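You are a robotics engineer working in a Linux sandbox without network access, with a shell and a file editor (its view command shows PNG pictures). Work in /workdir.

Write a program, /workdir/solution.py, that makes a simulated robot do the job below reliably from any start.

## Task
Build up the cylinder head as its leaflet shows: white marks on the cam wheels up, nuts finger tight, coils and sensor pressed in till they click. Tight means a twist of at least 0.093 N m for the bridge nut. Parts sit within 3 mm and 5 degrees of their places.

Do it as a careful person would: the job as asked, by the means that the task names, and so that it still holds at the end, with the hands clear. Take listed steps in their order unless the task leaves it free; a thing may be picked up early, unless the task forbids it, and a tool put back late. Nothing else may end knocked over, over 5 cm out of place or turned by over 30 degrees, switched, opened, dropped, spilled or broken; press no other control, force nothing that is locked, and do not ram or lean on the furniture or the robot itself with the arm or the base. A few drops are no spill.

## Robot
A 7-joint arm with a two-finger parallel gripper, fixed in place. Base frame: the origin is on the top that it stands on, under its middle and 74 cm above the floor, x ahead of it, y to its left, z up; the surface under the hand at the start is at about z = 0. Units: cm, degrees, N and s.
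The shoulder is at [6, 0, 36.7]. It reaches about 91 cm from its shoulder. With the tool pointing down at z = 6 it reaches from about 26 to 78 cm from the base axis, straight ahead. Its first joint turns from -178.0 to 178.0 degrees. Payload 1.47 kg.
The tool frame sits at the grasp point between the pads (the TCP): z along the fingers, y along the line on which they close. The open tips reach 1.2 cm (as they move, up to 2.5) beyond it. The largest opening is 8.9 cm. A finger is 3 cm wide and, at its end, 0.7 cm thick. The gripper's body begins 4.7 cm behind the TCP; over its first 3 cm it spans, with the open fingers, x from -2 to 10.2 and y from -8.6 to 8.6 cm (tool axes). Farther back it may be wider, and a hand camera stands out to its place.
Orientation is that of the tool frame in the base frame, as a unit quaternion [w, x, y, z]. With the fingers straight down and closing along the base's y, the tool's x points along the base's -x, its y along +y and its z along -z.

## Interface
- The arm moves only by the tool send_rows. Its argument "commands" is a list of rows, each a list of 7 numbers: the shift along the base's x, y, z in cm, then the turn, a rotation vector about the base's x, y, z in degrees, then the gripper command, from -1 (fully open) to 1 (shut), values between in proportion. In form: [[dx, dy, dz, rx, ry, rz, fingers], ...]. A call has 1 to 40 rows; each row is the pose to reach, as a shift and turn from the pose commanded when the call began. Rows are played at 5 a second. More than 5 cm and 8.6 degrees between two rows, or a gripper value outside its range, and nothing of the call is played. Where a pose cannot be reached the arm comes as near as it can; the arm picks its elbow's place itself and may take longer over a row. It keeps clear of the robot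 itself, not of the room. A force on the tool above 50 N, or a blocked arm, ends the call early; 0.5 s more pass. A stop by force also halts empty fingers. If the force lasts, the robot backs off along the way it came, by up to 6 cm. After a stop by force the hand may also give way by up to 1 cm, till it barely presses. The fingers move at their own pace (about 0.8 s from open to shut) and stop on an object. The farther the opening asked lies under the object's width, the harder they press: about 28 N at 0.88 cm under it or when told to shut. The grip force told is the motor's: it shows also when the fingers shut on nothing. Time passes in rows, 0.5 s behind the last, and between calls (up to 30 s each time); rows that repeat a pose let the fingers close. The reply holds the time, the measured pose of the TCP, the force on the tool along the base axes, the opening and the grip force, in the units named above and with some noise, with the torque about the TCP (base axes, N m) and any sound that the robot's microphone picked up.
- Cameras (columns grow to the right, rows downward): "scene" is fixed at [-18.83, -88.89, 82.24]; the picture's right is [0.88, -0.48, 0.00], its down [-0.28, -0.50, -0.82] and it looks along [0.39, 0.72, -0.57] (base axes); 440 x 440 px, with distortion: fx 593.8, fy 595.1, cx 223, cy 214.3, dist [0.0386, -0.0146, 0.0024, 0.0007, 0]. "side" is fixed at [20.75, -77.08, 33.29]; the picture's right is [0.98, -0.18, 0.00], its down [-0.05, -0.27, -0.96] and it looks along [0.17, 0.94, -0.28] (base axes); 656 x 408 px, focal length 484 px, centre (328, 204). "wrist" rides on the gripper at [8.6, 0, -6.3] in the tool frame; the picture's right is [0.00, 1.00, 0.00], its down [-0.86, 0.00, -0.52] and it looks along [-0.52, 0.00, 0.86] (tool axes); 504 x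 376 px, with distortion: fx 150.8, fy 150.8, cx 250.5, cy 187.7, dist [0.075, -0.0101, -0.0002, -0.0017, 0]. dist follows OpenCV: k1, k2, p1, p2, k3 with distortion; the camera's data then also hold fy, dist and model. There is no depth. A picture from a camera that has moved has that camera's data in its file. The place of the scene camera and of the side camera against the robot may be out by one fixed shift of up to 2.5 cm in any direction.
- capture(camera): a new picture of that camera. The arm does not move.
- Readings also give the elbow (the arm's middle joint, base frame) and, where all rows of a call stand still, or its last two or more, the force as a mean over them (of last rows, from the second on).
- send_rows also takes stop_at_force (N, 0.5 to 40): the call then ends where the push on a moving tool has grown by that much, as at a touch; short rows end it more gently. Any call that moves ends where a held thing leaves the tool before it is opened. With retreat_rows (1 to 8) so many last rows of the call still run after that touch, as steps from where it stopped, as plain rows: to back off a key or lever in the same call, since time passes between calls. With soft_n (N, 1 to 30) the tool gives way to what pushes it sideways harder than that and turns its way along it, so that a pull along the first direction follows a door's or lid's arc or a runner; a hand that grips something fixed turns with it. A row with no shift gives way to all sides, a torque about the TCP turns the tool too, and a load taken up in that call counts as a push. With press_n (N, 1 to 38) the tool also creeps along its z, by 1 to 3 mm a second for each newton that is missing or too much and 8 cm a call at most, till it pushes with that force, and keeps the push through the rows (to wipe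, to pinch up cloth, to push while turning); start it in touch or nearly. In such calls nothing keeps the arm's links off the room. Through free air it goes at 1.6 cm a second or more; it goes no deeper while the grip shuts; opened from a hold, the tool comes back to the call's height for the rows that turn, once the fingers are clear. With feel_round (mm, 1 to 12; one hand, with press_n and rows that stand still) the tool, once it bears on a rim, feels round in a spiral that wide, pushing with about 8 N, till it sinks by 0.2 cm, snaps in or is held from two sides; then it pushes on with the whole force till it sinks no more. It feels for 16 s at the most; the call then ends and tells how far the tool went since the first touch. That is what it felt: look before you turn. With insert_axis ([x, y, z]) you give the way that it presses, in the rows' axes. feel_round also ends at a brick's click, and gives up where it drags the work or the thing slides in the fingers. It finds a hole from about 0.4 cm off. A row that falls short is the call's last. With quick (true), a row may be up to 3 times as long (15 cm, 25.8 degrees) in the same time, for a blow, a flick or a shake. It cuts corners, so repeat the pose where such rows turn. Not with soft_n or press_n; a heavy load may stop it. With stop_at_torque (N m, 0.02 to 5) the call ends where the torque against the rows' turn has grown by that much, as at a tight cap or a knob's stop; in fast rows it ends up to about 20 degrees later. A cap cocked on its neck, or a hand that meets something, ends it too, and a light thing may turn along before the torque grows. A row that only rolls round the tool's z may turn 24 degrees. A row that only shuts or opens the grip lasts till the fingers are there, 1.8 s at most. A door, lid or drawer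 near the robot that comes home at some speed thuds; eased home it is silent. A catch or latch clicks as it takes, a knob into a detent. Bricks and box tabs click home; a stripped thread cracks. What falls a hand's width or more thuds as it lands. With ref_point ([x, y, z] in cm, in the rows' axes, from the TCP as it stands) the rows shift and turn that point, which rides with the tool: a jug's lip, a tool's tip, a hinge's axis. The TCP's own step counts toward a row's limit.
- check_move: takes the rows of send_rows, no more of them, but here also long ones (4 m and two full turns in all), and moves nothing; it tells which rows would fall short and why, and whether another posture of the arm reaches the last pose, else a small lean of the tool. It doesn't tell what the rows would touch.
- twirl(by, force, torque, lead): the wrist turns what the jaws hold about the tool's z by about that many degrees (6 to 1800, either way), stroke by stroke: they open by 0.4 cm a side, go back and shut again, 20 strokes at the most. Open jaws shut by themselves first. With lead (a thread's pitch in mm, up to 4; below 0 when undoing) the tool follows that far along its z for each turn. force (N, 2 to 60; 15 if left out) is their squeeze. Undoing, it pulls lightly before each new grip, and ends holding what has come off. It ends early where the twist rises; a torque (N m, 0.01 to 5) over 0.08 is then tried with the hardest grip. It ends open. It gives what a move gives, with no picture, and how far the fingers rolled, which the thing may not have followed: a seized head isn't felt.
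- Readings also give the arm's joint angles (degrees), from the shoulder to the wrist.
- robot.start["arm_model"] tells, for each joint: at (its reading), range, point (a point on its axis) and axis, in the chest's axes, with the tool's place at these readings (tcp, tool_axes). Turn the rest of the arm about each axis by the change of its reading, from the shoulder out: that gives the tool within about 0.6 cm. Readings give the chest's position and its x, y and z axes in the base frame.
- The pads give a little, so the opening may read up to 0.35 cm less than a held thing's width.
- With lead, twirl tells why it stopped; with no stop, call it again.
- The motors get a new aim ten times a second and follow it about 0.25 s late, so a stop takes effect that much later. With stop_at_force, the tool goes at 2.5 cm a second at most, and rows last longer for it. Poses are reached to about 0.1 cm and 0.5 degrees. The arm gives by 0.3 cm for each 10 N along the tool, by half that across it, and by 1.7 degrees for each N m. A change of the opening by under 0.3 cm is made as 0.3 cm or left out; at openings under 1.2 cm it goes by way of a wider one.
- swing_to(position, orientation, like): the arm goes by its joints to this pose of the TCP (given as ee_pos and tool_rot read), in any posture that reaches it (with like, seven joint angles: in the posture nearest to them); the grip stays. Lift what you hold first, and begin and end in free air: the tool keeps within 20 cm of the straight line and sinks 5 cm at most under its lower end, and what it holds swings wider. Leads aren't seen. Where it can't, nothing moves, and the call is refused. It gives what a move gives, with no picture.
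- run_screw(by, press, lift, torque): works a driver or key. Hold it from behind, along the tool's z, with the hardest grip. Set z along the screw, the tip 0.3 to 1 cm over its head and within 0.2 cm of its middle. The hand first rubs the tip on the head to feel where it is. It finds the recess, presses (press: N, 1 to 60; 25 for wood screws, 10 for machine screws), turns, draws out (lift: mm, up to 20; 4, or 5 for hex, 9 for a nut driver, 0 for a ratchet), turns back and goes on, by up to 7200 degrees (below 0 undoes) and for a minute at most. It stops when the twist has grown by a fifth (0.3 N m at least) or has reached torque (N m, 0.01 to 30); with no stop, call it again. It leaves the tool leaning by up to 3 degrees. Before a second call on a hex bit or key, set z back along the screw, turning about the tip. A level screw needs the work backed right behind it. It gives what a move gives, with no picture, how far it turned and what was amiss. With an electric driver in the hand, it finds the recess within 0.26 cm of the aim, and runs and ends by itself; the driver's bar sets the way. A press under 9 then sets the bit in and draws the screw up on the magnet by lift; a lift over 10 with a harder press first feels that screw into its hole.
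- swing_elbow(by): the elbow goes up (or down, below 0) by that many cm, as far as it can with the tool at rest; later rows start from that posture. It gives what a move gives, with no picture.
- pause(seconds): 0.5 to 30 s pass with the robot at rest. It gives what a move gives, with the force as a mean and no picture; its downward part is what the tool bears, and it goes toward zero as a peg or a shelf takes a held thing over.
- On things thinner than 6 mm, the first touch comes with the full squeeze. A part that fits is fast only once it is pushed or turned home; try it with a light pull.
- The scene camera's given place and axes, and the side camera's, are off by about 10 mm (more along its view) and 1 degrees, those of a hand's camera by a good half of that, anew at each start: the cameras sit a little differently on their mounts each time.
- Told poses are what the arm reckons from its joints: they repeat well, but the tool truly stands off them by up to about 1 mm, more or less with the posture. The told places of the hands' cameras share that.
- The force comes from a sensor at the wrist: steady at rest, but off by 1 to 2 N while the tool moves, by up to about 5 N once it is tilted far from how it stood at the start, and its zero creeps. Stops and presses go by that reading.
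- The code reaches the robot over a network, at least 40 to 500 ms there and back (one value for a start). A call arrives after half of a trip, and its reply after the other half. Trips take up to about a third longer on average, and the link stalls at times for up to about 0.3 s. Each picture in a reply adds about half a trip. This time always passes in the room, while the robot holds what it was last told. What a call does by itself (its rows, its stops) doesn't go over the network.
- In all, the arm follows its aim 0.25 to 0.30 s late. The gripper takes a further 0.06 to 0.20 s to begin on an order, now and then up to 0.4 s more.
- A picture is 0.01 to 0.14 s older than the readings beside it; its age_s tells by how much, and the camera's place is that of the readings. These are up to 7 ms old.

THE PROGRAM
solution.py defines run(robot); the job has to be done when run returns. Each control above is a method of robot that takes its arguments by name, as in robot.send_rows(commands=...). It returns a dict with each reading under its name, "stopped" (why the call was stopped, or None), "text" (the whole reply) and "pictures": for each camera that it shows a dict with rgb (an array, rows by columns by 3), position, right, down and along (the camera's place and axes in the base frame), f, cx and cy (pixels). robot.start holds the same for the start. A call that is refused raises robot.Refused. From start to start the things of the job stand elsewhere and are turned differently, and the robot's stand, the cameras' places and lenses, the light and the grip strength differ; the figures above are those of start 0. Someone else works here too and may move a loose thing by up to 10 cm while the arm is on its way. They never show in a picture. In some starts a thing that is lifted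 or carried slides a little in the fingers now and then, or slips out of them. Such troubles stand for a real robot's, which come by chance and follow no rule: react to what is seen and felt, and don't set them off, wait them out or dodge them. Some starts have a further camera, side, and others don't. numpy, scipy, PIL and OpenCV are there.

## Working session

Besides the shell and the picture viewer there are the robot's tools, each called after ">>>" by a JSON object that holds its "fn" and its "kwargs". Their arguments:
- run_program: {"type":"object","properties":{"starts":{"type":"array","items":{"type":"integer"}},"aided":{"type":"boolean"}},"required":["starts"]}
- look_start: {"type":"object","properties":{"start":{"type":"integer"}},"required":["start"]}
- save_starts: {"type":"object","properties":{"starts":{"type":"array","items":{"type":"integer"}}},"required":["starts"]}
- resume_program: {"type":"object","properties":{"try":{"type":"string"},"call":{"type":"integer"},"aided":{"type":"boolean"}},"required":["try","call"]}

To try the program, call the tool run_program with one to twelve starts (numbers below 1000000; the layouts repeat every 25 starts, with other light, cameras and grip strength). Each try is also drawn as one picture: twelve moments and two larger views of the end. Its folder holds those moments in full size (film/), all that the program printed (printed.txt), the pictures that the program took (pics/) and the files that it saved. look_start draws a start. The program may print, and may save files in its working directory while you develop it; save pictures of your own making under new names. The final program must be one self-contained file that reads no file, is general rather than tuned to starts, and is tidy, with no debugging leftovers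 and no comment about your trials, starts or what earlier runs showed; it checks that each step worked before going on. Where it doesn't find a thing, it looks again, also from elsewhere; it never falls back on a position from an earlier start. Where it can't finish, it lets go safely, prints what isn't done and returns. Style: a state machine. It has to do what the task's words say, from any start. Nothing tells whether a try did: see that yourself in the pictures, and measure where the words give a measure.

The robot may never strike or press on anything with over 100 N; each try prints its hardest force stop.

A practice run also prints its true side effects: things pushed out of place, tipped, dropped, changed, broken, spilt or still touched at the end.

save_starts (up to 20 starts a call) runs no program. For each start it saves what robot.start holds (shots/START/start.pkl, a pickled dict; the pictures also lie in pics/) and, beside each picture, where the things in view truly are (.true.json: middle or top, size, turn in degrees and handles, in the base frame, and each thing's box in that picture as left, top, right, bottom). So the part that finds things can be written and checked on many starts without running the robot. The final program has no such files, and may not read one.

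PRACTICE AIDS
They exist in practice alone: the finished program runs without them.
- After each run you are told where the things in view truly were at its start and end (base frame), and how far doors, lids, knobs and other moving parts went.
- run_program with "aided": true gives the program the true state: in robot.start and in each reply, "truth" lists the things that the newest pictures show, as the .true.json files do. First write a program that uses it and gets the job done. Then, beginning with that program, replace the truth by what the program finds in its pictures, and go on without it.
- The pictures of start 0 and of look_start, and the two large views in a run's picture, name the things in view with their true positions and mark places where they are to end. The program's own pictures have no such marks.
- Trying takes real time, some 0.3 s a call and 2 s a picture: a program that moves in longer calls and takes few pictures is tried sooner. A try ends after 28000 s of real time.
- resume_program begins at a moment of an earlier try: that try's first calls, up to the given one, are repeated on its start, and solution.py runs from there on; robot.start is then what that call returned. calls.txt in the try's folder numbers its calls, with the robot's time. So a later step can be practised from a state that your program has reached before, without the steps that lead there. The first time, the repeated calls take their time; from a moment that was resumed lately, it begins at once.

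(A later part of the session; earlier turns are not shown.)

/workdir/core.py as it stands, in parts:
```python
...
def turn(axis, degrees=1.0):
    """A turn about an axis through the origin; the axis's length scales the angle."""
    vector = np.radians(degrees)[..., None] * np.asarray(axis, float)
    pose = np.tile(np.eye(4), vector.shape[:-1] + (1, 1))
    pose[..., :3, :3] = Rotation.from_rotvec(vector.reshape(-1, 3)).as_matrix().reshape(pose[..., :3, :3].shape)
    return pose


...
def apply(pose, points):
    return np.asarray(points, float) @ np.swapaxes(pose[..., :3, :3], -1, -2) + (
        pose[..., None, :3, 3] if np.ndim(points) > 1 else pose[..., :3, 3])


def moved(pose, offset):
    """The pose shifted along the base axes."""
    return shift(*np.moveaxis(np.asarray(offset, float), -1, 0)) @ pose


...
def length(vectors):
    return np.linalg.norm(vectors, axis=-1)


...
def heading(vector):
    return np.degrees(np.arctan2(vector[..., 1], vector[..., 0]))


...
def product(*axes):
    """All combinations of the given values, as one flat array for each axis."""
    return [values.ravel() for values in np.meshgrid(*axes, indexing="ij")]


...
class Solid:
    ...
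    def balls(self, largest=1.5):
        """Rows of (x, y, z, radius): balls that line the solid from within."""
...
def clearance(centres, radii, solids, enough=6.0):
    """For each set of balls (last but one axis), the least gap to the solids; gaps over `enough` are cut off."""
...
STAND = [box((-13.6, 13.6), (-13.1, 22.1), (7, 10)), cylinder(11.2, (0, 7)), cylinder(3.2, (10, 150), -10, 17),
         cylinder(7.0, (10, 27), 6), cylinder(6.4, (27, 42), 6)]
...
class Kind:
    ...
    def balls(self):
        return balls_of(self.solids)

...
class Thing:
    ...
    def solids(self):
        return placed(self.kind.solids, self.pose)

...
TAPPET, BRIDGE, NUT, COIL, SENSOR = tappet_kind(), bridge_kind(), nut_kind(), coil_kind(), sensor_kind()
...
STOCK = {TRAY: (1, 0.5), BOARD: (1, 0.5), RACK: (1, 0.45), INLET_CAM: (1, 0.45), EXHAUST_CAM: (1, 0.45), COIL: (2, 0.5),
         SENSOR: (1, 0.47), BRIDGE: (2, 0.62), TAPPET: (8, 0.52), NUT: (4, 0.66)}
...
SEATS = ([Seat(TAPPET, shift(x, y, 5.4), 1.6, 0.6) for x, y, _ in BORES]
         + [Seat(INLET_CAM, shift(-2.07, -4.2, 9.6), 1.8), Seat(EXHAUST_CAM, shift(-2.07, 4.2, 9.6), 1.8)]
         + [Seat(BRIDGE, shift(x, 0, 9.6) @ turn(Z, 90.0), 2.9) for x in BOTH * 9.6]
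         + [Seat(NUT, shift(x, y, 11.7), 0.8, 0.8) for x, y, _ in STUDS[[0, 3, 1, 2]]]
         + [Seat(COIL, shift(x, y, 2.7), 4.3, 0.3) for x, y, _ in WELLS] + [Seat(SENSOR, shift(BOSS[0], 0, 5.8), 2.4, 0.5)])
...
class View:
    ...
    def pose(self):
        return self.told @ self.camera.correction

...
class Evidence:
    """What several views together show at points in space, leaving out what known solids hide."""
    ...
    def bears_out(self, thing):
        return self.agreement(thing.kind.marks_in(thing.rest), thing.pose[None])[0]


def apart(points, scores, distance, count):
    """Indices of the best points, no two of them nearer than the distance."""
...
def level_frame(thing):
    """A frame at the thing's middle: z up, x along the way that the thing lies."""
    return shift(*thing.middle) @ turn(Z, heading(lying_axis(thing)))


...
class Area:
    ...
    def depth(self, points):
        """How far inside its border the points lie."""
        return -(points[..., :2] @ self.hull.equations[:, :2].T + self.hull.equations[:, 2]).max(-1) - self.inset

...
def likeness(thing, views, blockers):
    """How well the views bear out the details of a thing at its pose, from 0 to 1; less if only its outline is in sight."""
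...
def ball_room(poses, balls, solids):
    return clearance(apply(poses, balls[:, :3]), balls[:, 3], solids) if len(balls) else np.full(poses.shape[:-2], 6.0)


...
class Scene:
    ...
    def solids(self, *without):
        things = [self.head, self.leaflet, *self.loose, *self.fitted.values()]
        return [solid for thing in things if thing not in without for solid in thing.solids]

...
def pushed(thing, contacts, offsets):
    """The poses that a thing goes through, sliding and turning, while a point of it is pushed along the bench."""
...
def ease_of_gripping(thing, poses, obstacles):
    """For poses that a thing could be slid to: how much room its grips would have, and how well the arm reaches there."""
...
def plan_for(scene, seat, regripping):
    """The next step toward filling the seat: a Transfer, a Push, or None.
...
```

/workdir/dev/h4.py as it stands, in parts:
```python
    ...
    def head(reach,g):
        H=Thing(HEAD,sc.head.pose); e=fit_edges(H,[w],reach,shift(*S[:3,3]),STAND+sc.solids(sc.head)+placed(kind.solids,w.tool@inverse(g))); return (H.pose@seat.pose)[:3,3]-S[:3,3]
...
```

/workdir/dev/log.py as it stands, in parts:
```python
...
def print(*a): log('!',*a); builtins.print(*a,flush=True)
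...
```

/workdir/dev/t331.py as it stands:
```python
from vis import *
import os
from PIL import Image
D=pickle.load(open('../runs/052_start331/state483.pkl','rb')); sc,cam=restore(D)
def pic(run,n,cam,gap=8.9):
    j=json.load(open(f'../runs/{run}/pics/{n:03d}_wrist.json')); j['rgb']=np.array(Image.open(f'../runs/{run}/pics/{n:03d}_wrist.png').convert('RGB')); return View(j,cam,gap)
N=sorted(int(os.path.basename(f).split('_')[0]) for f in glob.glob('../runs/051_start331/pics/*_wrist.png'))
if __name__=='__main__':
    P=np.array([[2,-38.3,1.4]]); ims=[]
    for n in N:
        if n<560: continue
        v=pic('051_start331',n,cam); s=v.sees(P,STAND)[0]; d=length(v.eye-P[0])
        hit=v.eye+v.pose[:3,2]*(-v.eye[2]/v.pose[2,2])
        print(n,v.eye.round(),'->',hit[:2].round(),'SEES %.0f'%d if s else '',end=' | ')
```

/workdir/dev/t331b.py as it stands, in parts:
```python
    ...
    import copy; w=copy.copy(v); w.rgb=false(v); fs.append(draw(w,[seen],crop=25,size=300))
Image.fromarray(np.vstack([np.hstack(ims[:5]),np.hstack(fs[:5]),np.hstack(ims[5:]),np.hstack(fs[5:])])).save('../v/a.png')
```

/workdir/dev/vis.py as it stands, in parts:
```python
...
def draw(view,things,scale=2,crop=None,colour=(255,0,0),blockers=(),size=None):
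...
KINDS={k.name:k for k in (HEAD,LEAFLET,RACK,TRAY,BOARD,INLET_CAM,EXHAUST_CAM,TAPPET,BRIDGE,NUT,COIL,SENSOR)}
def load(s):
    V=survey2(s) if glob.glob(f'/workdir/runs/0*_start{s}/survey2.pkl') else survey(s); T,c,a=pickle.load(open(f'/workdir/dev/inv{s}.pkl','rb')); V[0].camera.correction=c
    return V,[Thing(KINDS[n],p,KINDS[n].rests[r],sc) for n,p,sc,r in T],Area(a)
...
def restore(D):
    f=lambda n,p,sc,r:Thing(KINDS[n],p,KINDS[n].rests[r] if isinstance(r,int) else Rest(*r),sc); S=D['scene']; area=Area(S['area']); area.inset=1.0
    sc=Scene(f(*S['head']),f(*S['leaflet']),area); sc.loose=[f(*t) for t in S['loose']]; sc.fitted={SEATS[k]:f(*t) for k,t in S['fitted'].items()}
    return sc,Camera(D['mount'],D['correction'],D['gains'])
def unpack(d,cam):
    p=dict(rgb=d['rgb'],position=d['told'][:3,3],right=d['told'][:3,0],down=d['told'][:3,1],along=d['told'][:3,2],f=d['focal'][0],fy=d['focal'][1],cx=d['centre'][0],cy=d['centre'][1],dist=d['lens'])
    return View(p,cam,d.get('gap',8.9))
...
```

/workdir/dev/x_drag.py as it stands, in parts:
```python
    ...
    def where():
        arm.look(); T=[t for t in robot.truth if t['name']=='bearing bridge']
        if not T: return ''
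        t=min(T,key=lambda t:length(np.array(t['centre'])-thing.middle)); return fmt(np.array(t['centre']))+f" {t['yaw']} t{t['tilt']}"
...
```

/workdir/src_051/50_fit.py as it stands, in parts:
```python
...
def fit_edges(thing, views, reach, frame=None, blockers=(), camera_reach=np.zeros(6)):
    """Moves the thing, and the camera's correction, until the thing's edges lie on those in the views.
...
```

View /workdir/v/a.png

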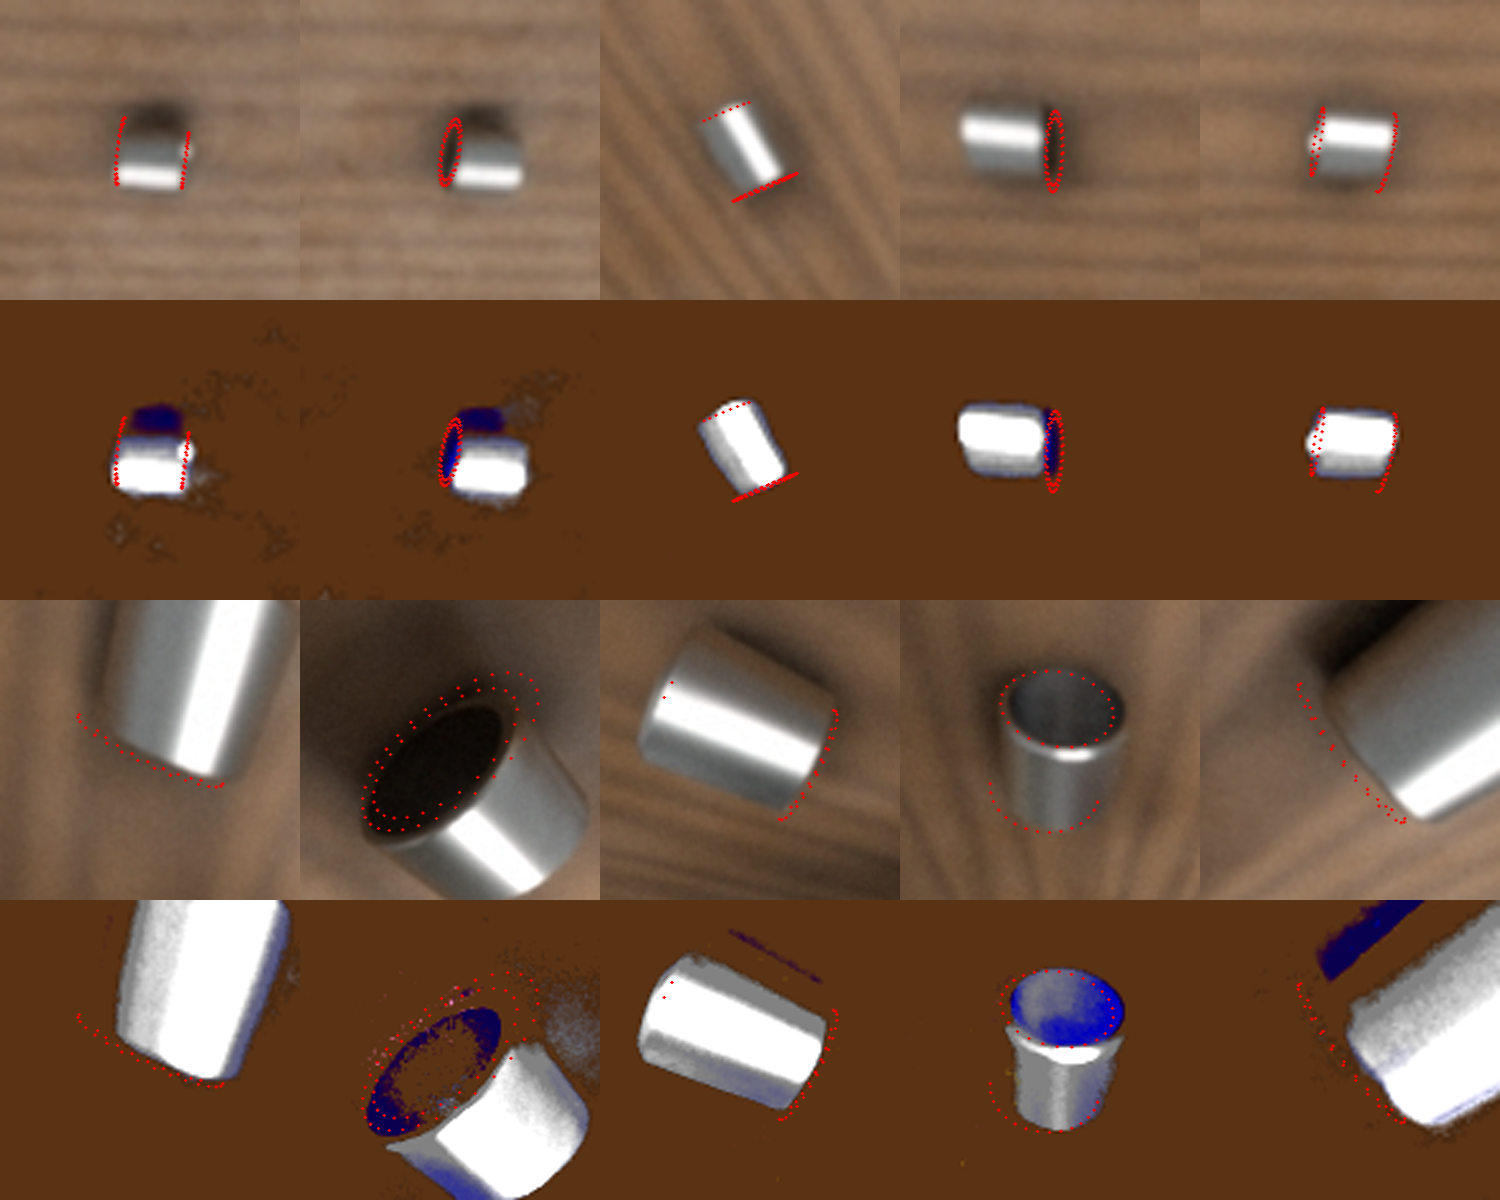

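```bash
cd /workdir/dev && sed -n 1,200p ../src/50_fit.py | grep -n -A70 "^def fit_edges" | cut -c1-170; cat > t331c.py <<'EOF'
from t331 import *
sc.loose=[t for t in sc.loose if t.kind is not TAPPET]; solids=STAND+sc.solids()
ims=[]
for n in (739,742,746,749,752,758,768,779,787,795,802,805,808,811,814,817,855,858,861,955,1032,1132,1200,1268):
    v=pic('051_start331',n,cam); best=None
    for dx in (-0.5,0,0.5):
      for yaw in (-8,0,8):
        p=turn(Z,90.0+yaw)@TAPPET.upsets[0].pose; p=moved(p,(np.array([2.2+dx,-38.3,0])-apply(p,TAPPET.middle))*[1,1,0])
        t=Thing(TAPPET,p,TAPPET.upsets[0]); e=fit_edges(t,[v],[0.3,0.3,0,0,0,8],level_frame(t),solids) or 0
        if best is None or e>best[0]: best=(e,t)
    print(n,'%.2f'%best[0],best[1].middle,heading(best[1].pose[:3,2]))
EOF
OMP_NUM_THREADS=1 python3 t331c.py
```

```text
71:def fit_edges(thing, views, reach, frame=None, blockers=(), camera_reach=np.zeros(6)):
72-    """Moves the thing, and the camera's correction, until the thing's edges lie on those in the views.
73-
74-    `reach` tells how far the thing may be off along and about the axes of `frame` (by default the base axes at
75-    its middle). Returns the share of its edges that are then found, or None if too little of it is in sight.
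76-    """
77-    frame = shift(*thing.middle) if frame is None else frame
78-    reach, camera = np.r_[reach, camera_reach].astype(float), views[0].camera
79-    free, done, first_pose = reach > 0, np.zeros(12), thing.pose
80-    for turn_number, span in enumerate((10, 2.5, 2.5, 2.5, 2.5)):
81-        if turn_number < 2:
82-            seen = [(view, edges_in_sight(view, thing, blockers)) for view in views]
83-            if sum(len(points) for _, (points, _) in seen) < 12:
84-                thing.pose = first_pose
85-                return None
86-        profiles = [edge_profiles(view, thing.pose, *edges, frame, span) for view, edges in seen if len(edges[0])]
87-        contrast, motion = (np.concatenate(both) for both in zip(*profiles))
88-        motion, step = (motion * reach)[:, free], np.zeros(12)
89-        offsets, strength = nearest_edges(contrast, span)
90-        if span == 10 and free.any():
91-            thinned = slice(None, None, len(contrast) // 600 + 1)
92-            step[free] = best_nudge(contrast[thinned], motion[thinned], span)
93-        elif free.any():
94-            for _ in range(4):
95-                weights = strength / (1 + ((offsets - motion @ step[free]) / 0.5) ** 2) / 0.6 ** 2
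96-                step[free] = np.linalg.solve(motion.T * weights @ motion + np.eye(free.sum()),
97-                                             motion.T * weights @ offsets - done[free])
98-        done += step
99-        thing.pose = frame @ nudge((step * reach)[:6]) @ inverse(frame) @ thing.pose
100-        camera.correction = camera.correction @ nudge((step * reach)[6:])
101-    return float(np.mean(strength * (np.abs(offsets - motion @ step[free]) < 0.9)))
102-
103-
104-def pad_frame(tool):
105-    """A frame between the pads: y along the line on which they close, z as nearly straight down as they let a part slide."""
106-    return tool @ shift(z=1.5) @ turn(Y, np.degrees(np.arctan2(-tool[2, 0], -tool[2, 2])))
107-
108-
109-def pose_as_gripped(thing, view, blockers):
110-    """A part's pose once the fingers have shut on it, which may have pushed it aside."""
111-    sway = 0.0 if thing.kind.size < 2.5 else 1.5
112-    fit_edges(thing, [view], [0.08, 0.25, 0, sway, 0, sway], pad_frame(view.tool), blockers)
113-    return thing.pose
114-
115-
116-def seen_in_fingers(thing, view):
117-    """A held part, scored by its edges. It counts as having slid only where that explains the view clearly better."""
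118-    kind, frame, slid = thing.kind, pad_frame(view.tool), Thing(thing.kind, thing.pose)
119-    steady = fit_edges(Thing(kind, thing.pose), [view], [0.05, 0.05, 0, 0, 0, 0], frame) or 0.0
120-    edges = fit_edges(slid, [view], [0.2, 0.08, 0.9, 1.0, min(1.5 * kind.size, 10), 0.5], frame) or 0.0
121-    if kind in CAMS:
122-        edges = fit_edges(slid, [view], [0.2, 0.3, 0.3, 8, 2, 1], slid.pose) or 0.0
123-    return replace(slid, score=edges) if edges > max(1.3 * steady + 0.05, 0.35) else replace(thing, score=steady)
739 0.58 [  2.37 -38.25   1.4 ] 79.42694349887752
742 0.56 [  2.43 -38.29   1.4 ] 86.48037418627266
746 0.45 [  1.92 -38.31   1.4 ] 82.67509502234412
749 0.52 [  1.86 -38.34   1.4 ] 83.18301645716247
752 0.43 [  2.68 -38.38   1.4 ] 79.93958462773539
758 0.30 [  2.65 -38.37   1.4 ] 86.51020861980203
768 0.39 [  2.07 -38.37   1.4 ] 84.37273482369564
779 0.36 [  2.01 -38.38   1.4 ] 83.41079347152177
787 0.35 [  2.  -38.2   1.4] 83.6080032995788
795 0.34 [  2.24 -38.38   1.4 ] 85.63173190383854
802 0.61 [  2.34 -38.24   1.4 ] 78.69372180119422
805 0.58 [  2.47 -38.3    1.4 ] 88.44255925051145
808 0.45 [  2.41 -38.4    1.4 ] 82.27920374778688
811 0.52 [  1.86 -38.34   1.4 ] 82.90548038690751
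814 0.45 [  2.72 -38.32   1.4 ] 84.02612215993886
817 0.50 [  1.79 -38.35   1.4 ] 82.78890002227068
855 0.50 [  1.81 -38.31   1.4 ] 82.15339686723262
858 0.53 [  1.94 -38.33   1.4 ] 81.30442454553815
861 0.48 [  2.7  -38.36   1.4 ] 82.2744062628768
955 0.49 [  1.78 -38.33   1.4 ] 83.27101255628597
1032 0.50 [  1.81 -38.34   1.4 ] 82.9084215050533
1132 0.52 [  1.86 -38.34   1.4 ] 82.98594961611403
1200 0.51 [  1.88 -38.36   1.4 ] 83.62379704582477
1268 0.50 [  1.99 -38.38   1.4 ] 83.90603748396644
```

```bash
cd /workdir/dev && ls ../runs/*/exam*.pkl | wc -l; cat > exstat.py <<'EOF'
from vis import *
from PIL import Image
rows=[]; ims=[]
for f in sorted(glob.glob('../runs/0[45]*/exam*.pkl')):
    try: D=pickle.load(open(f,'rb'))
    except Exception: continue
    if D['kind']!='tappet' or 'seen' not in D: continue
    sc,cam=restore(D); V=[unpack(d,cam) for d in D['views']]
    if not V: continue
    thing=[t for t in sc.loose if np.allclose(t.pose,D['pose'])]
    seen=Thing(TAPPET,D['seen'],TAPPET.rests[0]); solids=STAND+sc.solids(*thing)
    l=likeness(seen,V,solids); c=Evidence(V,solids).bears_out(seen)
    far=thing[0].score if thing else -1
    rows.append((l*max(c,.33),l,c,far,f[8:],len(V),seen.middle,abs(seen.pose[2,2])))
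    if l*max(c,.33)<0.3:
        im=draw(V[0],[seen],crop=25,size=200); cv2.putText(im,f'{l:.2f} {c:.2f} {far:.2f}',(2,14),0,.5,(255,255,0),1); ims.append((l*max(c,.33),im))
for r in sorted(rows,key=lambda r:r[0]):
    if r[0]<0.36: print('%.2f like %.2f col %.2f far %.2f %s n%d %s up%.0f'%r)
print(len(rows))
ims=[i for _,i in sorted(ims,key=lambda p:p[0])]; ims+=[ims[0]*0]*(-len(ims)%7)
Image.fromarray(np.vstack([np.hstack(ims[i:i+7]) for i in range(0,len(ims),7)])).save('../v/a.png')
EOF
OMP_NUM_THREADS=1 timeout 400 python3 exstat.py
```

```text
340
0.02 like 0.07 col 0.03 far 0.38 041_start134/exam876.pkl n2 [32.13 13.51  1.27] up0
0.03 like 0.08 col 0.04 far 0.42 041_start134/exam761.pkl n2 [  1.93 -14.     1.4 ] up0
0.04 like 0.13 col 0.19 far 0.42 041_start134/exam553.pkl n6 [11.22  4.74  2.3 ] up1
0.04 like 0.13 col 0.03 far 0.34 041_start134/exam679.pkl n3 [32.7  12.54  1.63] up0
0.04 like 0.13 col 0.08 far 0.41 041_start134/exam984.pkl n14 [11.23  6.02  2.3 ] up1
0.04 like 0.08 col 0.58 far 0.34 041_start134/exam634.pkl n3 [34.5  13.09  1.22] up1
0.07 like 0.17 col 0.39 far 0.37 041_start134/exam1099.pkl n2 [-10.15  18.77   1.4 ] up0
0.09 like 0.14 col 0.67 far 0.37 041_start134/exam842.pkl n2 [26.89 13.42  1.08] up1
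0.09 like 0.24 col 0.39 far 0.40 041_start134/exam575.pkl n2 [22.01 13.31  1.6 ] up0
0.10 like 0.17 col 0.59 far 0.38 041_start134/exam699.pkl n2 [10.94 -1.59  1.3 ] up1
0.10 like 0.25 col 0.41 far 0.39 041_start134/exam772.pkl n14 [27.89 12.67  2.62] up1
0.11 like 0.31 col 0.34 far 0.39 041_start134/exam585.pkl n6 [9.28 5.34 2.3 ] up1
0.11 like 0.15 col 0.71 far 0.46 041_start134/exam823.pkl n14 [ -3.27 -11.05   1.3 ] up1
0.13 like 0.24 col 0.57 far 0.39 041_start134/exam887.pkl n6 [11.04  3.22  2.3 ] up1
0.14 like 0.36 col 0.38 far 0.42 041_start134/exam1034.pkl n14 [ 5.93 -9.78  1.4 ] up0
0.16 like 0.39 col 0.42 far 0.41 041_start134/exam974.pkl n14 [ 9.03 -6.24  2.3 ] up1
0.17 like 0.23 col 0.76 far 0.38 041_start134/exam605.pkl n6 [11.18 -4.23  2.3 ] up1
0.19 like 0.36 col 0.52 far 0.34 041_start134/exam920.pkl n2 [18.54 14.82  1.64] up0
0.20 like 0.26 col 0.77 far 0.38 041_start134/exam595.pkl n6 [11.11 -4.62  2.3 ] up1
0.20 like 0.60 col 0.31 far 0.78 045_start219/exam268.pkl n6 [64.21  6.2   1.3 ] up1
0.21 like 0.63 col 0.22 far 0.86 041_start134/exam539.pkl n3 [14.63  9.23  1.3 ] up1
0.21 like 0.55 col 0.39 far 0.59 052_start337/exam509.pkl n2 [ 10.13 -10.95   1.4 ] up0
0.22 like 0.51 col 0.43 far 0.59 052_start337/exam476.pkl n2 [ 10.13 -10.85   1.4 ] up0
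0.22 like 0.54 col 0.42 far 0.59 052_start337/exam576.pkl n2 [ 10.13 -10.92   1.4 ] up0
0.24 like 0.55 col 0.45 far 0.58 052_start337/exam543.pkl n2 [ 10.13 -10.81   1.4 ] up0
0.30 like 0.43 col 0.69 far 0.63 050_start318/exam658.pkl n5 [ 2.18 39.18  1.4 ] up0
0.30 like 0.62 col 0.48 far 0.93 045_start219/exam213.pkl n4 [39.72 22.36  1.3 ] up1
0.30 like 0.46 col 0.65 far 0.65 045_start219/exam609.pkl n5 [ 1.95 36.19  1.4 ] up0
0.36 like 0.48 col 0.74 far 0.67 050_start318/exam328.pkl n3 [ 53.88 -15.55   1.4 ] up0
0.36 like 0.52 col 0.69 far 0.68 045_start219/exam903.pkl n5 [ 2.01 36.27  1.4 ] up0
57
```

View /workdir/v/a.png

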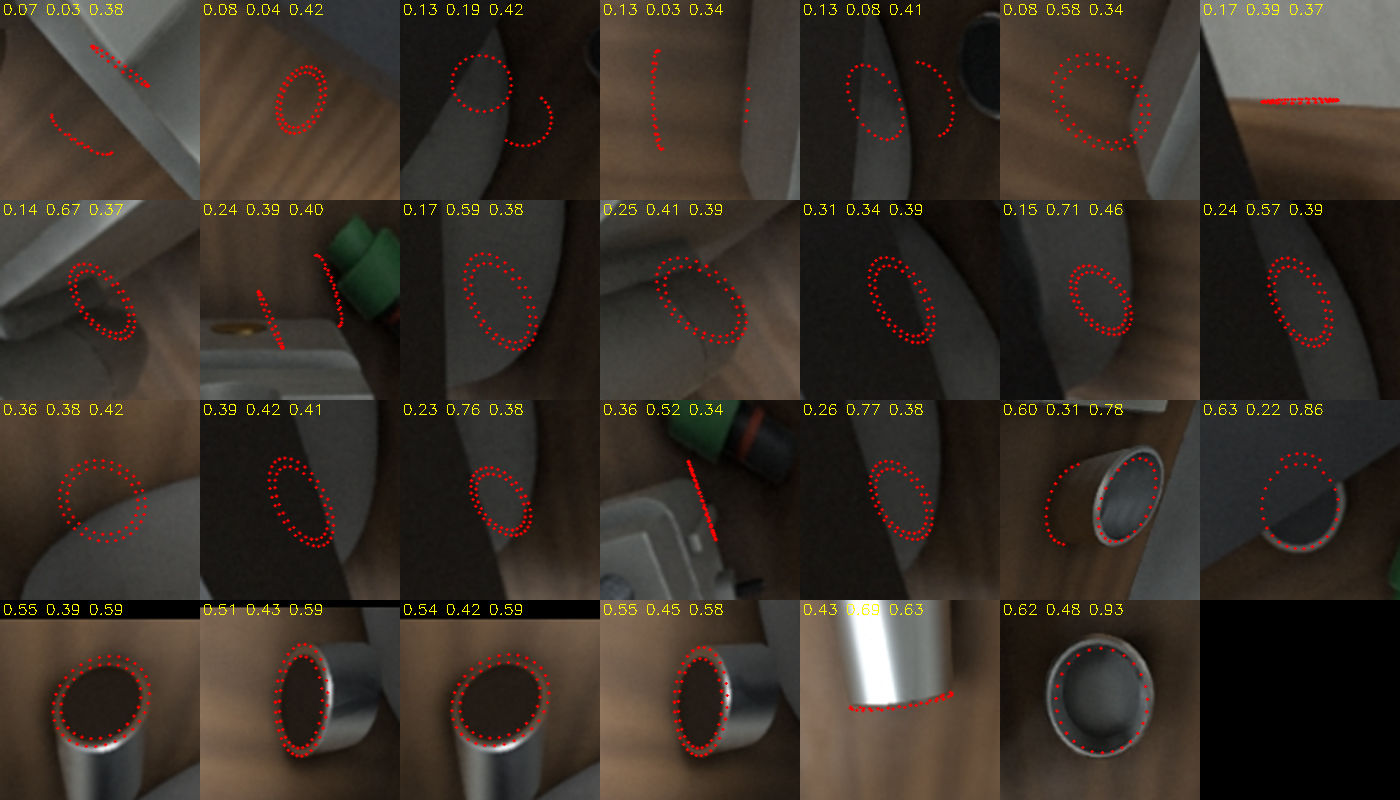

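```bash
cd /workdir/dev && cat > exstat2.py <<'EOF'
from vis import *
from PIL import Image
rows=[]; ims=[]
for f in sorted(glob.glob('../runs/0[45]*/exam*.pkl')):
    try: D=pickle.load(open(f,'rb'))
    except Exception: continue
    if D['kind']=='tappet' or 'seen' not in D: continue
    kind=KINDS[D['kind']]
    sc,cam=restore(D); V=[unpack(d,cam) for d in D['views']]
    if not V: continue
    thing=[t for t in sc.loose if np.allclose(t.pose,D['pose'])]
    seen=Thing(kind,D['seen'],kind.rests[0]); solids=STAND+sc.solids(*thing)
    l=likeness(seen,V,solids); c=Evidence(V,solids).bears_out(seen)
    far=thing[0].score if thing else -1
    rows.append((l*max(c,.33),l,c,far,'*' if far>STOCK[kind][1] else ' ',kind.name,f[8:],len(V),seen.middle))
    if l*max(c,.33)<0.24:
        im=draw(V[0],[seen],crop=25,size=200); cv2.putText(im,f'{kind.name[:3]} {l:.2f} {c:.2f} {far:.2f}',(2,14),0,.5,(255,255,0),1); ims.append((l*max(c,.33),im))
for r in sorted(rows,key=lambda r:r[0]):
    if r[0]<0.24: print('%.2f like %.2f col %.2f far %.2f%s %s %s n%d %s'%r)
print(len(rows))
ims=[i for _,i in sorted(ims,key=lambda p:p[0])]; ims+=[ims[0]*0]*(-len(ims)%7)
Image.fromarray(np.vstack([np.hstack(ims[i:i+7]) for i in range(0,len(ims),7)])).save('../v/b.png')
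EOF
(OMP_NUM_THREADS=1 timeout 500 python3 exstat2.py > exstat2.out 2>&1 &) ; cat ../src/62_grips.py
```

```text
# ---------------------------------------------------------------------------------------------------------
# Ways to hold the parts
# ---------------------------------------------------------------------------------------------------------

PAD_HALF_WIDTH, PAD_LENGTH = 1.55, 3.4
SPINS = turn(Z, np.arange(0.0, 360.0, 15.0))
ENDS = turn(Z, [0.0, 180.0])


@dataclass(eq=False)
class Grip:
    """The tool's pose in a part's frame, the part's width there, and whether it can be fitted while held so."""
    tool: np.ndarray
    width: float
    cost: float = 0.0
    fits: bool = True


@dataclass
class Section:
    """A piece of a part that the pads can take: `span` along the z axis of each of the `frames`.

    A slant of 0 points the tool down that axis, one of 90 across it, and the pads end `reach` beyond it. Along
    the axis they are placed by their lowest corner (`floors`) or by their middle (`middles`). The part's
    `weight` acts at the height `balance`. A hold that the part can roll out of has a `cost` of its own.
    """
    width: float
    span: tuple
    slants: tuple
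    reaches: tuple
    floors: tuple = ()
    middles: tuple = ()
    frames: tuple = (np.eye(4),)
    weight: float = 0.0
    balance: float = 0.0
    cost: float = 0.0

    def hold(self, tool, heights):
        """How firmly the pads lie on the axis at these heights, from 0 at their border to 1."""
        x, _, z = apply(inverse(tool), lattice(0, 0, heights)).T
        tip = tip_reach(self.width)
        return ramp(np.minimum.reduce([PAD_HALF_WIDTH - np.abs(x), tip - z, z - tip + PAD_LENGTH]), 0.0, 0.7) + 1e-9

    def grips(self):
        heights, anywhere = spread(*self.span, 0.05), spread(-6, 6, 0.05)
        for slant, reach in itertools.product(self.slants, self.reaches):
            level = turn(Y, -float(slant)) @ POINTING_DOWN
            corners = apply(level, lattice(BOTH * PAD_HALF_WIDTH, 0, tip_reach(self.width)))
            level = moved(level, [reach - corners[:, 0].max(), 0, -corners[:, 2].min()])
            middle = np.average(anywhere, weights=self.hold(level, anywhere))
            for height in [*self.floors, *np.subtract(self.middles, middle)]:
                tool = moved(level, height * Z)
                hold = self.hold(tool, heights)
                held = 0.05 * hold.sum()
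                strain = self.weight * abs(np.average(heights, weights=hold) - self.balance) / held
                if held > 0.2 and strain < 14:
                    cost = self.cost + 0.5 / held + 0.06 * strain + 0.05 * abs(reach - PAD_HALF_WIDTH)
                    yield from (Grip(frame @ tool @ end, self.width, cost) for frame in self.frames for end in ENDS)


def shaft_frames(spins, y=0.0, z=0.0):
    """Frames whose z axis runs along a part's x axis, and whose x axis points down at a spin of 0."""
    return shift(0, y, z) @ turn(X, np.asarray(spins, float)) @ turn(Y, 90.0)


SLANTS = np.arange(0, 181, 15)
LOBES = Section(3.7, (-4.65, 0.4), (75, 90, 105), (1.4,), (), (-2.1,), shaft_frames([0, 180], 0.35), 6.7, -1.7)
NOSES = [LOBES, replace(LOBES, slants=(60, 120), reaches=(1.45,)), replace(LOBES, slants=(45, 52, 128, 135), reaches=(1.9,))]
CAM_SECTIONS = [*NOSES, *(replace(section, frames=shaft_frames([-15, 15, 165, 195], 0.35), cost=0.6) for section in NOSES),
                replace(LOBES, width=3.0, frames=shaft_frames([70, 90, 110, 250, 270, 290])),
                Section(2.04, (0.4, 3.75), (90,), (1.0,), (), (2.07,), shaft_frames(np.arange(0, 360, 15)), 6.7, -1.7)]
BRIDGE_FACES = shaft_frames([0, 90, 180, 270], z=1.07)
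SECTIONS = {
    TAPPET: [Section(2.8, (0, 2.6), SLANTS[:7], (1.15, 1.55, 2.1), (0.3, 1.25), frames=(shift(), flipped(2.6)))],
    INLET_CAM: CAM_SECTIONS,
    EXHAUST_CAM: CAM_SECTIONS,
    BRIDGE: [Section(2.0, (-7.3, 7.3), SLANTS[2:7], (0.75,), (), np.arange(-6.4, 6.5, 1.6), BRIDGE_FACES, 1.4),
             Section(2.0, (-3.0, 3.0), (75, 90), (0.35,), (), (0.0,), BRIDGE_FACES @ shift(-0.72), 1.4)],
    NUT: [Section(1.4, (0.25, 1.3), SLANTS[:7], (0.55, 1.0, 1.55, 2.1), (0.42,)),
          Section(1.4, (0.25, 1.3), (97,), (0.52,), (0.4,)),
          Section(1.6, (0.9, 1.35), SLANTS[:7], (0.6, 1.55, 2.1), (0.2,), frames=(flipped(1.35),))],
    COIL: [Section(3.0, (9.75, 12.45), SLANTS[:10], (0.9, 1.25, 1.55, 2.1), (8.8, 9.5, 10.3), weight=1.9, balance=7.5),
           Section(2.0, (0, 9.75), SLANTS[2:11], (0.8,), (), np.arange(1.4, 8, 1.6), weight=1.9, balance=7.5)],
    SENSOR: [Section(2.6, (2.4, 4.3), SLANTS[:10], (0.5, 1.05, 1.55, 2.1), (1.5, 2.0, 2.5)),
             Section(1.6, (0, 1.5), SLANTS[4:9], (0.9,), (), (-0.6, -0.1)),
             Section(1.6, (4.3, 5.5), SLANTS[4:9], (0.9,), (), (6.1, 6.4)),
             Section(5.5, (-0.7, 0.7), (0,), (0.8, 1.55, 2.3), (-0.9, -0.4), frames=(shift(z=2.75) @ turn(X, 90.0),))],
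}

# How parts are held in their seats: a camshaft to turn it, a coil or the sensor to press it home.
WHEEL_RIM = Section(6.3, (-12.05, -11.05), SLANTS[4:9], (0.6, 1.2), (), (-12.2,), shaft_frames([0]))
SEATED_SECTIONS = {INLET_CAM: WHEEL_RIM, EXHAUST_CAM: WHEEL_RIM,
                   COIL: Section(3.0, (9.75, 12.45), SLANTS[:4], (1.55,), (9.6,), frames=SPINS[:12]),
                   SENSOR: Section(2.6, (2.4, 4.3), SLANTS[:3], (1.55,), (2.75,), frames=SPINS[:12])}


def symmetries(kind):
    return SPINS if kind.is_round else ENDS if kind is BRIDGE else ENDS[:1]


def can_fit(kind, tool):
    """Whether a part held so can be fitted: nuts and bridges have to be held from above and near their middle."""
    slant, middle = angle_between(tool[:3, 2], -Z), apply(inverse(tool), kind.middle)
    return kind not in (NUT, BRIDGE) or slant < 35 and abs(middle[0]) < 2.5


@lru_cache(maxsize=None)
def grips_of(kind):
    """The grips in which nothing but the pads touches the part."""
    found = []
    for section in SECTIONS[kind]:
        grips, balls = list(section.grips()), np.concatenate(finger_balls(round(section.width + 0.4, 1)))
        room = ball_room(np.array([grip.tool for grip in grips]), balls, kind.solids)
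        found += [replace(grip, fits=can_fit(kind, grip.tool)) for grip, gap in zip(grips, room) if gap > 0.05]
    return found


# ---------------------------------------------------------------------------------------------------------
# Ways for the hand to a part's place and away from it
# ---------------------------------------------------------------------------------------------------------

WIDE, NARROW, SNUG, NUT_OPENING = 1.8, 0.8, 0.45, 2.3
HOVER_HEIGHT = 17.5
CARRY_HEIGHTS = np.array([10.0, 13.0, 15.7, HOVER_HEIGHT])
STEEPEST_LEAN = 78.0


@dataclass
class Lane:
    """Straight lines from a place up to where the arm can swing, and the arm's posture up there."""
    stops: list
    joints: np.ndarray


@dataclass
class Visit:
    """A pose of the empty hand, the arm's posture there, and the lane that leads to it."""
    tool: np.ndarray
    joints: np.ndarray
    lane: Lane


@dataclass
class Way:
    """Where the part and the tool are at a place, how far the fingers open there, and the lanes of the empty
    and the loaded hand."""
    part: np.ndarray
    tool: np.ndarray
    opening: float
    empty: Lane
    loaded: Lane
    cost: float


def load_of(kind, grip):
    """The balls of a held part in the tool frame."""
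    return np.c_[apply(inverse(grip.tool), kind.balls[:, :3]), kind.balls[:, 3]]


def lean_cost(tools):
    lean = angle_between(tools[..., :3, 2], -Z) / 45
    return 0.5 * lean + 0.4 * lean ** 2


class Place:
    """A pose at which a part is picked up or put down. It has to rise by `lift` before it can move sideways.

    Where it is `screwed` on, the hand needs room to turn, and would rather hold it on the tool's own axis. The
    fingers open by the first of the `plays` more than its width if there is room for that, else by the second.
    Tool poses near the `barred` ones are not used.
    """

    def __init__(self, kind, pose, obstacles, barred=(), lift=0.7, screwed=False, plays=(WIDE, NARROW)):
        self.kind, self.pose, self.obstacles, self.barred, self.lift, self.screwed = kind, pose, obstacles, barred, lift, screwed
        self.plays, self.own, self.ways, self.supply = plays, placed(kind.solids, pose), {}, {}

    def choices(self, grip):
        """Those of the part's like poses at which the tool points downward and its tips are above the bench."""
        parts = self.pose @ symmetries(self.kind)
        tools = parts @ grip.tool
        corners = apply(tools, lattice(BOTH * PAD_HALF_WIDTH, BOTH * (grip.width + self.plays[1] + 1.4) / 2, tip_reach(grip.width)))
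        return parts[(angle_between(tools[:, :3, 2], -Z) < STEEPEST_LEAN) & (corners[..., 2].min(1) > TIP_MARGIN)]

    def holding_cost(self, grip):
        return self.screwed * (4 * length(grip.tool[:2, 3]) + angle_between(grip.tool[:3, 2], -Z) / 8)

    def least_cost(self, grip):
        return lean_cost(self.choices(grip) @ grip.tool).min(initial=np.inf) + self.holding_cost(grip)

    def way(self, grip):
        """The best way to the place with that grip, or None."""
        if grip not in self.ways:
            self.supply[grip] = self.find_ways(grip)
            self.reject(grip)
        return self.ways[grip]

    def reject(self, grip):
        """Goes on to the next best way with that grip."""
        self.ways[grip] = next(self.supply[grip], None)

    def find_ways(self, grip):
        parts = np.array([part for part in self.choices(grip) if not any(is_near(part @ grip.tool, tool) for tool in self.barred)])
        if not len(parts):
            return
        tools, load = parts @ grip.tool, load_of(self.kind, grip)
        most, least = np.add(grip.width, self.plays).tolist()
        wide, narrow, shut = (hand_room(tools, opening, self.obstacles) for opening in (most, least, grip.width))
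        wide = np.minimum(wide, hand_room(tools, most, [BENCH]) + 0.3)
        free = np.flatnonzero((np.minimum(narrow, shut) > 0) & (hand_room(tools, least, [BENCH]) > 0))
        if not len(free):
            return
        joints, costs = best_postures(tools[free], self.obstacles + [BENCH], load)
        costs += lean_cost(tools[free]) + 0.5 * np.maximum(1 - np.minimum(narrow, shut)[free], 0) + 0.3 * (wide[free] < 0.3)
        for k in np.argsort(costs)[:min(np.isfinite(costs).sum(), 5)]:
            tool, opening = tools[free[k]], most if wide[free[k]] > 0.3 else least
            if self.screwed and np.ptp(turning_room(tool, joints[k], self.pose[:3, 3], NUT_OPENING, self.obstacles)) < 70:
                continue
            empty = self.lane(tool, joints[k], opening, NO_LOAD)
            loaded = empty and self.lane(tool, joints[k], grip.width, load)
            if loaded:
                yield Way(parts[free[k]], tool, opening, empty, loaded, costs[k] + self.holding_cost(grip))

    def visits(self, tools, gap, room, most, costs=0.0):
        """Visits to up to so many of the tool poses, the easiest first; `room` is what the hand has to spare at each."""
        costs = costs + lean_cost(tools) + 0.5 * np.maximum(1 - room, 0)
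        free = np.argsort(np.where(room > 0, costs, np.inf))[:min(np.sum(room > 0), 150)]
        if len(free):
            joints, posture_costs = best_postures(tools[free], self.obstacles + [BENCH])
            for k in np.argsort(costs[free] + posture_costs)[:min(np.isfinite(posture_costs).sum(), most)]:
                lane = self.lane(tools[free[k]], joints[k], gap, NO_LOAD)
                if lane:
                    yield Visit(tools[free[k]], joints[k], lane)

    def lane(self, tool, joints, gap, load):
        """A free lane from the tool's pose upward, or None.

        The empty hand would rather back along its fingers. A part is lifted no higher than it has to be.
        """
        back, start = -tool[:3, 2], moved(tool, self.lift * Z * bool(len(load)))
        outward = unit((tool[:3, 3] - SHOULDER) * [1, 1, 0])
        exits = [8 * back, 3 * Z, 9 * unit(back * [1, 1, 0]), 4 * back + 6 * outward]
        balls = np.concatenate([*finger_balls(round(gap, 1)), load])
        for way_out in ([exits[1], exits[0], *exits[2:]] if len(load) else exits):
            stops = [tool, start, moved(start, way_out)]
            lowest = np.min(apply(stops[-1], balls[:, :3])[:, 2] - balls[:, 3])
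            tops = moved(stops[-1], np.outer(np.maximum(CARRY_HEIGHTS - lowest, 0.5), Z))
            roomy = tops[ball_room(tops, balls, self.obstacles + STAND) > 3.0] if len(load) else []
            stops.append([*roomy, tops[-1]][0])
            tools = along(stops, 1.2)
            if (hand_room(tools, gap, self.obstacles + [BENCH]).min() > -0.03
                    and (len(load) or hand_room(tools, gap, self.own).min() > -TIP_MARGIN)
                    and ball_room(along(stops[1:], 1.2), load, self.obstacles + STAND).min() > -0.2):
                track = follow(joints, along(stops, 3.0))
                if track is not None and arm_room(track, self.obstacles + [BENCH], load).min() > 0:
                    return Lane([stop for stop, before in zip(stops[1:], stops) if not np.allclose(stop, before)], track[-1])
        return None


def best_grip(start, end, grips, limit=np.inf):
    """The grip that serves both places best, and its cost; None and infinity if none stays under the limit."""
    bounds = np.array([grip.cost + start.least_cost(grip) for grip in grips])
    bounds += [end.least_cost(grip) if np.isfinite(bound) else 0.0 for grip, bound in zip(grips, bounds)]
    best, best_cost = None, np.inf
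    for k in np.argsort(bounds):
        if bounds[k] + 0.8 >= min(best_cost, limit):
            break
        grip = grips[k]
        if start.way(grip) and end.way(grip):
            cost = grip.cost + start.way(grip).cost + end.way(grip).cost
            if cost < min(best_cost, limit):
                best, best_cost = grip, cost
    return best, best_cost
```

```bash
cd /workdir/dev && cat > t337.py <<'EOF'
from vis import *
def case(x,y,head,state='../runs/052_start337/state476.pkl'):
    D=pickle.load(open(state,'rb')); sc,cam=restore(D)
    sc.loose=[t for t in sc.loose if t.kind is not TAPPET]
    p=turn(Z,float(head))@TAPPET.upsets[0].pose; p=turn(Z,head-heading(p[:3,2]))@p; p=moved(p,(np.array([x,y,0])-apply(p,TAPPET.middle))*[1,1,0])
    t=Thing(TAPPET,p,TAPPET.upsets[0]); t.examined=True; sc.loose.append(t); return sc,t
def diag(scene,thing):
    obstacles, centres, radii = scene.obstacles(thing), apply(thing.pose, thing.kind.balls[:, :3]), thing.kind.balls[:, 3]
    ball, angle, mode = product(apart(centres, length(centres - thing.middle), 2.5, 8), np.arange(0.0, 360, 22.5), range(3))
    ways, by_top = turn(Z, angle)[:, :3, 0], mode == 2
    normals, offsets = np.where(by_top[:, None], Z, -ways), np.where(mode[:, None], 3.0, 6.0) * ways
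    contacts = centres[ball] + radii[ball, None] * normals
    track = pushed(thing, contacts, offsets)
    swept = ball_room(track, thing.kind.balls, obstacles + STAND)
    a=clearance((contacts + normals)[:, None], 0.0, thing.solids) > 0.7; b=(swept.min(0) > np.minimum(swept[0], 0.3) - 0.3); c=(scene.area.depth(apply(track[-1], thing.kind.middle)) > thing.kind.size + 2)
    allowed=np.flatnonzero(a&b&c); print('balls',thing.kind.balls.round(2).tolist(),a.sum(),b.sum(),c.sum(),len(allowed),'room',swept[0,0])
    ease = ease_of_gripping(thing, np.r_[[thing.pose], track[-1, allowed]], obstacles)
    gains = (ease[1:] - ease[0]) * np.where(by_top[allowed], 0.4, 1.0)
    for k,g in zip(allowed,gains): print(' ang',angle[k],'mode',mode[k],'gain %.2f'%g,end=';')
    print()
if __name__=='__main__':
  for c in [(30.9,17.1,17),(30.9,17.1,197),(10.13,-10.9,99),(10.13,-10.9,279)]:
    sc,t=case(*c); t0=time.time(); p=plan_for(sc,SEATS[7],False); print(c,type(p).__name__,'%.1fs'%(time.time()-t0)); print('head',sc.head.pose[:3,3],[(o.kind.name,o.middle) for o in sc.loose if length(o.middle-t.middle)<16])
    if p is None: diag(sc,t)
EOF
OMP_NUM_THREADS=1 python3 t337.py; cat exstat2.out
```

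```text
(30.9, 17.1, 17) NoneType 13.4s
head [27.95 29.96  0.  ] [('coil', array([41.5 , 21.47,  1.34])), ('tappet', array([30.9, 17.1,  1.4]))]
balls [[0.1, 0.0, 1.3, 1.3], [0.0, 0.1, 1.3, 1.3], [-0.1, 0.0, 1.3, 1.3], [-0.0, -0.1, 1.3, 1.3]] 36 26 48 22 room 0.463888215499918
 ang 0.0 mode 1 gain 1.13; ang 0.0 mode 2 gain 0.53; ang 180.0 mode 0 gain 2.98; ang 180.0 mode 1 gain 1.28; ang 180.0 mode 2 gain 0.54; ang 202.5 mode 0 gain 4.68; ang 202.5 mode 1 gain 1.91; ang 202.5 mode 2 gain 0.98; ang 225.0 mode 0 gain 3.48; ang 225.0 mode 1 gain 1.68; ang 225.0 mode 2 gain 0.96; ang 247.5 mode 2 gain 0.88; ang 270.0 mode 0 gain 3.82; ang 270.0 mode 1 gain 1.51; ang 270.0 mode 2 gain 0.75; ang 292.5 mode 0 gain 4.61; ang 292.5 mode 1 gain 2.36; ang 292.5 mode 2 gain 0.92; ang 315.0 mode 0 gain 4.65; ang 315.0 mode 1 gain 2.12; ang 315.0 mode 2 gain 0.93; ang 337.5 mode 2 gain 0.71;
(30.9, 17.1, 197) NoneType 8.8s
head [27.95 29.96  0.  ] [('coil', array([41.5 , 21.47,  1.34])), ('tappet', array([30.9, 17.1,  1.4]))]
balls [[0.1, 0.0, 1.3, 1.3], [0.0, 0.1, 1.3, 1.3], [-0.1, 0.0, 1.3, 1.3], [-0.0, -0.1, 1.3, 1.3]] 36 24 48 17 room 0.46388821549992154
 ang 0.0 mode 1 gain 1.26; ang 0.0 mode 2 gain 0.26; ang 180.0 mode 1 gain -0.83; ang 180.0 mode 2 gain -0.04; ang 202.5 mode 0 gain 1.53; ang 202.5 mode 1 gain -0.30; ang 202.5 mode 2 gain 0.18; ang 225.0 mode 0 gain 3.19; ang 225.0 mode 1 gain 0.59; ang 225.0 mode 2 gain 0.33; ang 247.5 mode 2 gain 0.55; ang 270.0 mode 2 gain 0.56; ang 292.5 mode 0 gain 4.21; ang 292.5 mode 1 gain 2.32; ang 292.5 mode 2 gain 0.93; ang 315.0 mode 2 gain 0.44; ang 337.5 mode 2 gain 0.44;
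(10.13, -10.9, 99) NoneType 6.1s
head [27.95 29.96  0.  ] [('coil', array([ 17.13, -18.59,   1.93])), ('tappet', array([ 10.13, -10.9 ,   1.4 ]))]
balls [[0.1, 0.0, 1.3, 1.3], [0.0, 0.1, 1.3, 1.3], [-0.1, 0.0, 1.3, 1.3], [-0.0, -0.1, 1.3, 1.3]] 32 36 48 25 room 2.324873374020501
 ang 0.0 mode 0 gain 1.07; ang 0.0 mode 1 gain 0.73; ang 0.0 mode 2 gain 0.26; ang 22.5 mode 0 gain -0.19; ang 22.5 mode 1 gain -0.06; ang 22.5 mode 2 gain -0.03; ang 45.0 mode 2 gain -0.30; ang 67.5 mode 2 gain -0.80; ang 90.0 mode 1 gain -2.73; ang 90.0 mode 2 gain -1.11; ang 180.0 mode 1 gain -0.54; ang 180.0 mode 2 gain -0.20; ang 202.5 mode 0 gain 1.88; ang 202.5 mode 1 gain 0.79; ang 202.5 mode 2 gain 0.32; ang 225.0 mode 2 gain 0.83; ang 247.5 mode 2 gain 0.96; ang 270.0 mode 0 gain 3.99; ang 270.0 mode 1 gain 3.00; ang 270.0 mode 2 gain 1.02; ang 292.5 mode 0 gain 3.70; ang 292.5 mode 1 gain 2.76; ang 292.5 mode 2 gain 0.96; ang 315.0 mode 2 gain 0.80; ang 337.5 mode 2 gain 0.58;
(10.13, -10.9, 279) NoneType 6.3s
head [27.95 29.96  0.  ] [('coil', array([ 17.13, -18.59,   1.93])), ('tappet', array([ 10.13, -10.9 ,   1.4 ]))]
balls [[0.1, 0.0, 1.3, 1.3], [0.0, 0.1, 1.3, 1.3], [-0.1, 0.0, 1.3, 1.3], [-0.0, -0.1, 1.3, 1.3]] 32 36 48 25 room 2.324873374020501
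 ang 0.0 mode 0 gain 1.07; ang 0.0 mode 1 gain 0.73; ang 0.0 mode 2 gain 0.26; ang 22.5 mode 0 gain -0.19; ang 22.5 mode 1 gain -0.06; ang 22.5 mode 2 gain -0.03; ang 45.0 mode 2 gain -0.30; ang 67.5 mode 2 gain -0.80; ang 90.0 mode 1 gain -2.73; ang 90.0 mode 2 gain -1.11; ang 180.0 mode 1 gain -0.54; ang 180.0 mode 2 gain -0.20; ang 202.5 mode 0 gain 1.88; ang 202.5 mode 1 gain 0.79; ang 202.5 mode 2 gain 0.32; ang 225.0 mode 2 gain 0.83; ang 247.5 mode 2 gain 0.96; ang 270.0 mode 0 gain 3.99; ang 270.0 mode 1 gain 3.00; ang 270.0 mode 2 gain 1.02; ang 292.5 mode 0 gain 3.70; ang 292.5 mode 1 gain 2.76; ang 292.5 mode 2 gain 0.96; ang 315.0 mode 2 gain 0.80; ang 337.5 mode 2 gain 0.58;
0.03 like 0.06 col 0.56 far 0.40  bridge 048_start305/exam1566.pkl n2 [12.2  -0.17  1.08]
0.04 like 0.12 col 0.25 far 0.46  bridge 048_start305/exam1699.pkl n3 [56.85 10.27  0.84]
0.04 like 0.07 col 0.63 far 0.86* bridge 042_start135/exam292.pkl n5 [38.05 38.4   1.07]
0.06 like 0.19 col 0.17 far 0.41  bridge 048_start305/exam1439.pkl n28 [11.3   0.83  1.07]
0.07 like 0.21 col 0.22 far 0.41  bridge 048_start305/exam1811.pkl n29 [11.35  2.65  0.98]
0.13 like 0.40 col 0.05 far 0.35  bridge 048_start305/exam1620.pkl n3 [51.77  9.63  1.19]
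0.19 like 0.51 col 0.38 far 0.38  bridge 048_start305/exam1474.pkl n4 [48.17 11.74  3.53]
0.20 like 0.45 col 0.45 far 0.39  bridge 048_start305/exam1709.pkl n15 [47.8  13.55  1.13]
0.22 like 0.37 col 0.59 far 0.33  bridge 048_start305/exam1975.pkl n6 [47.31 13.18  3.07]
172
```

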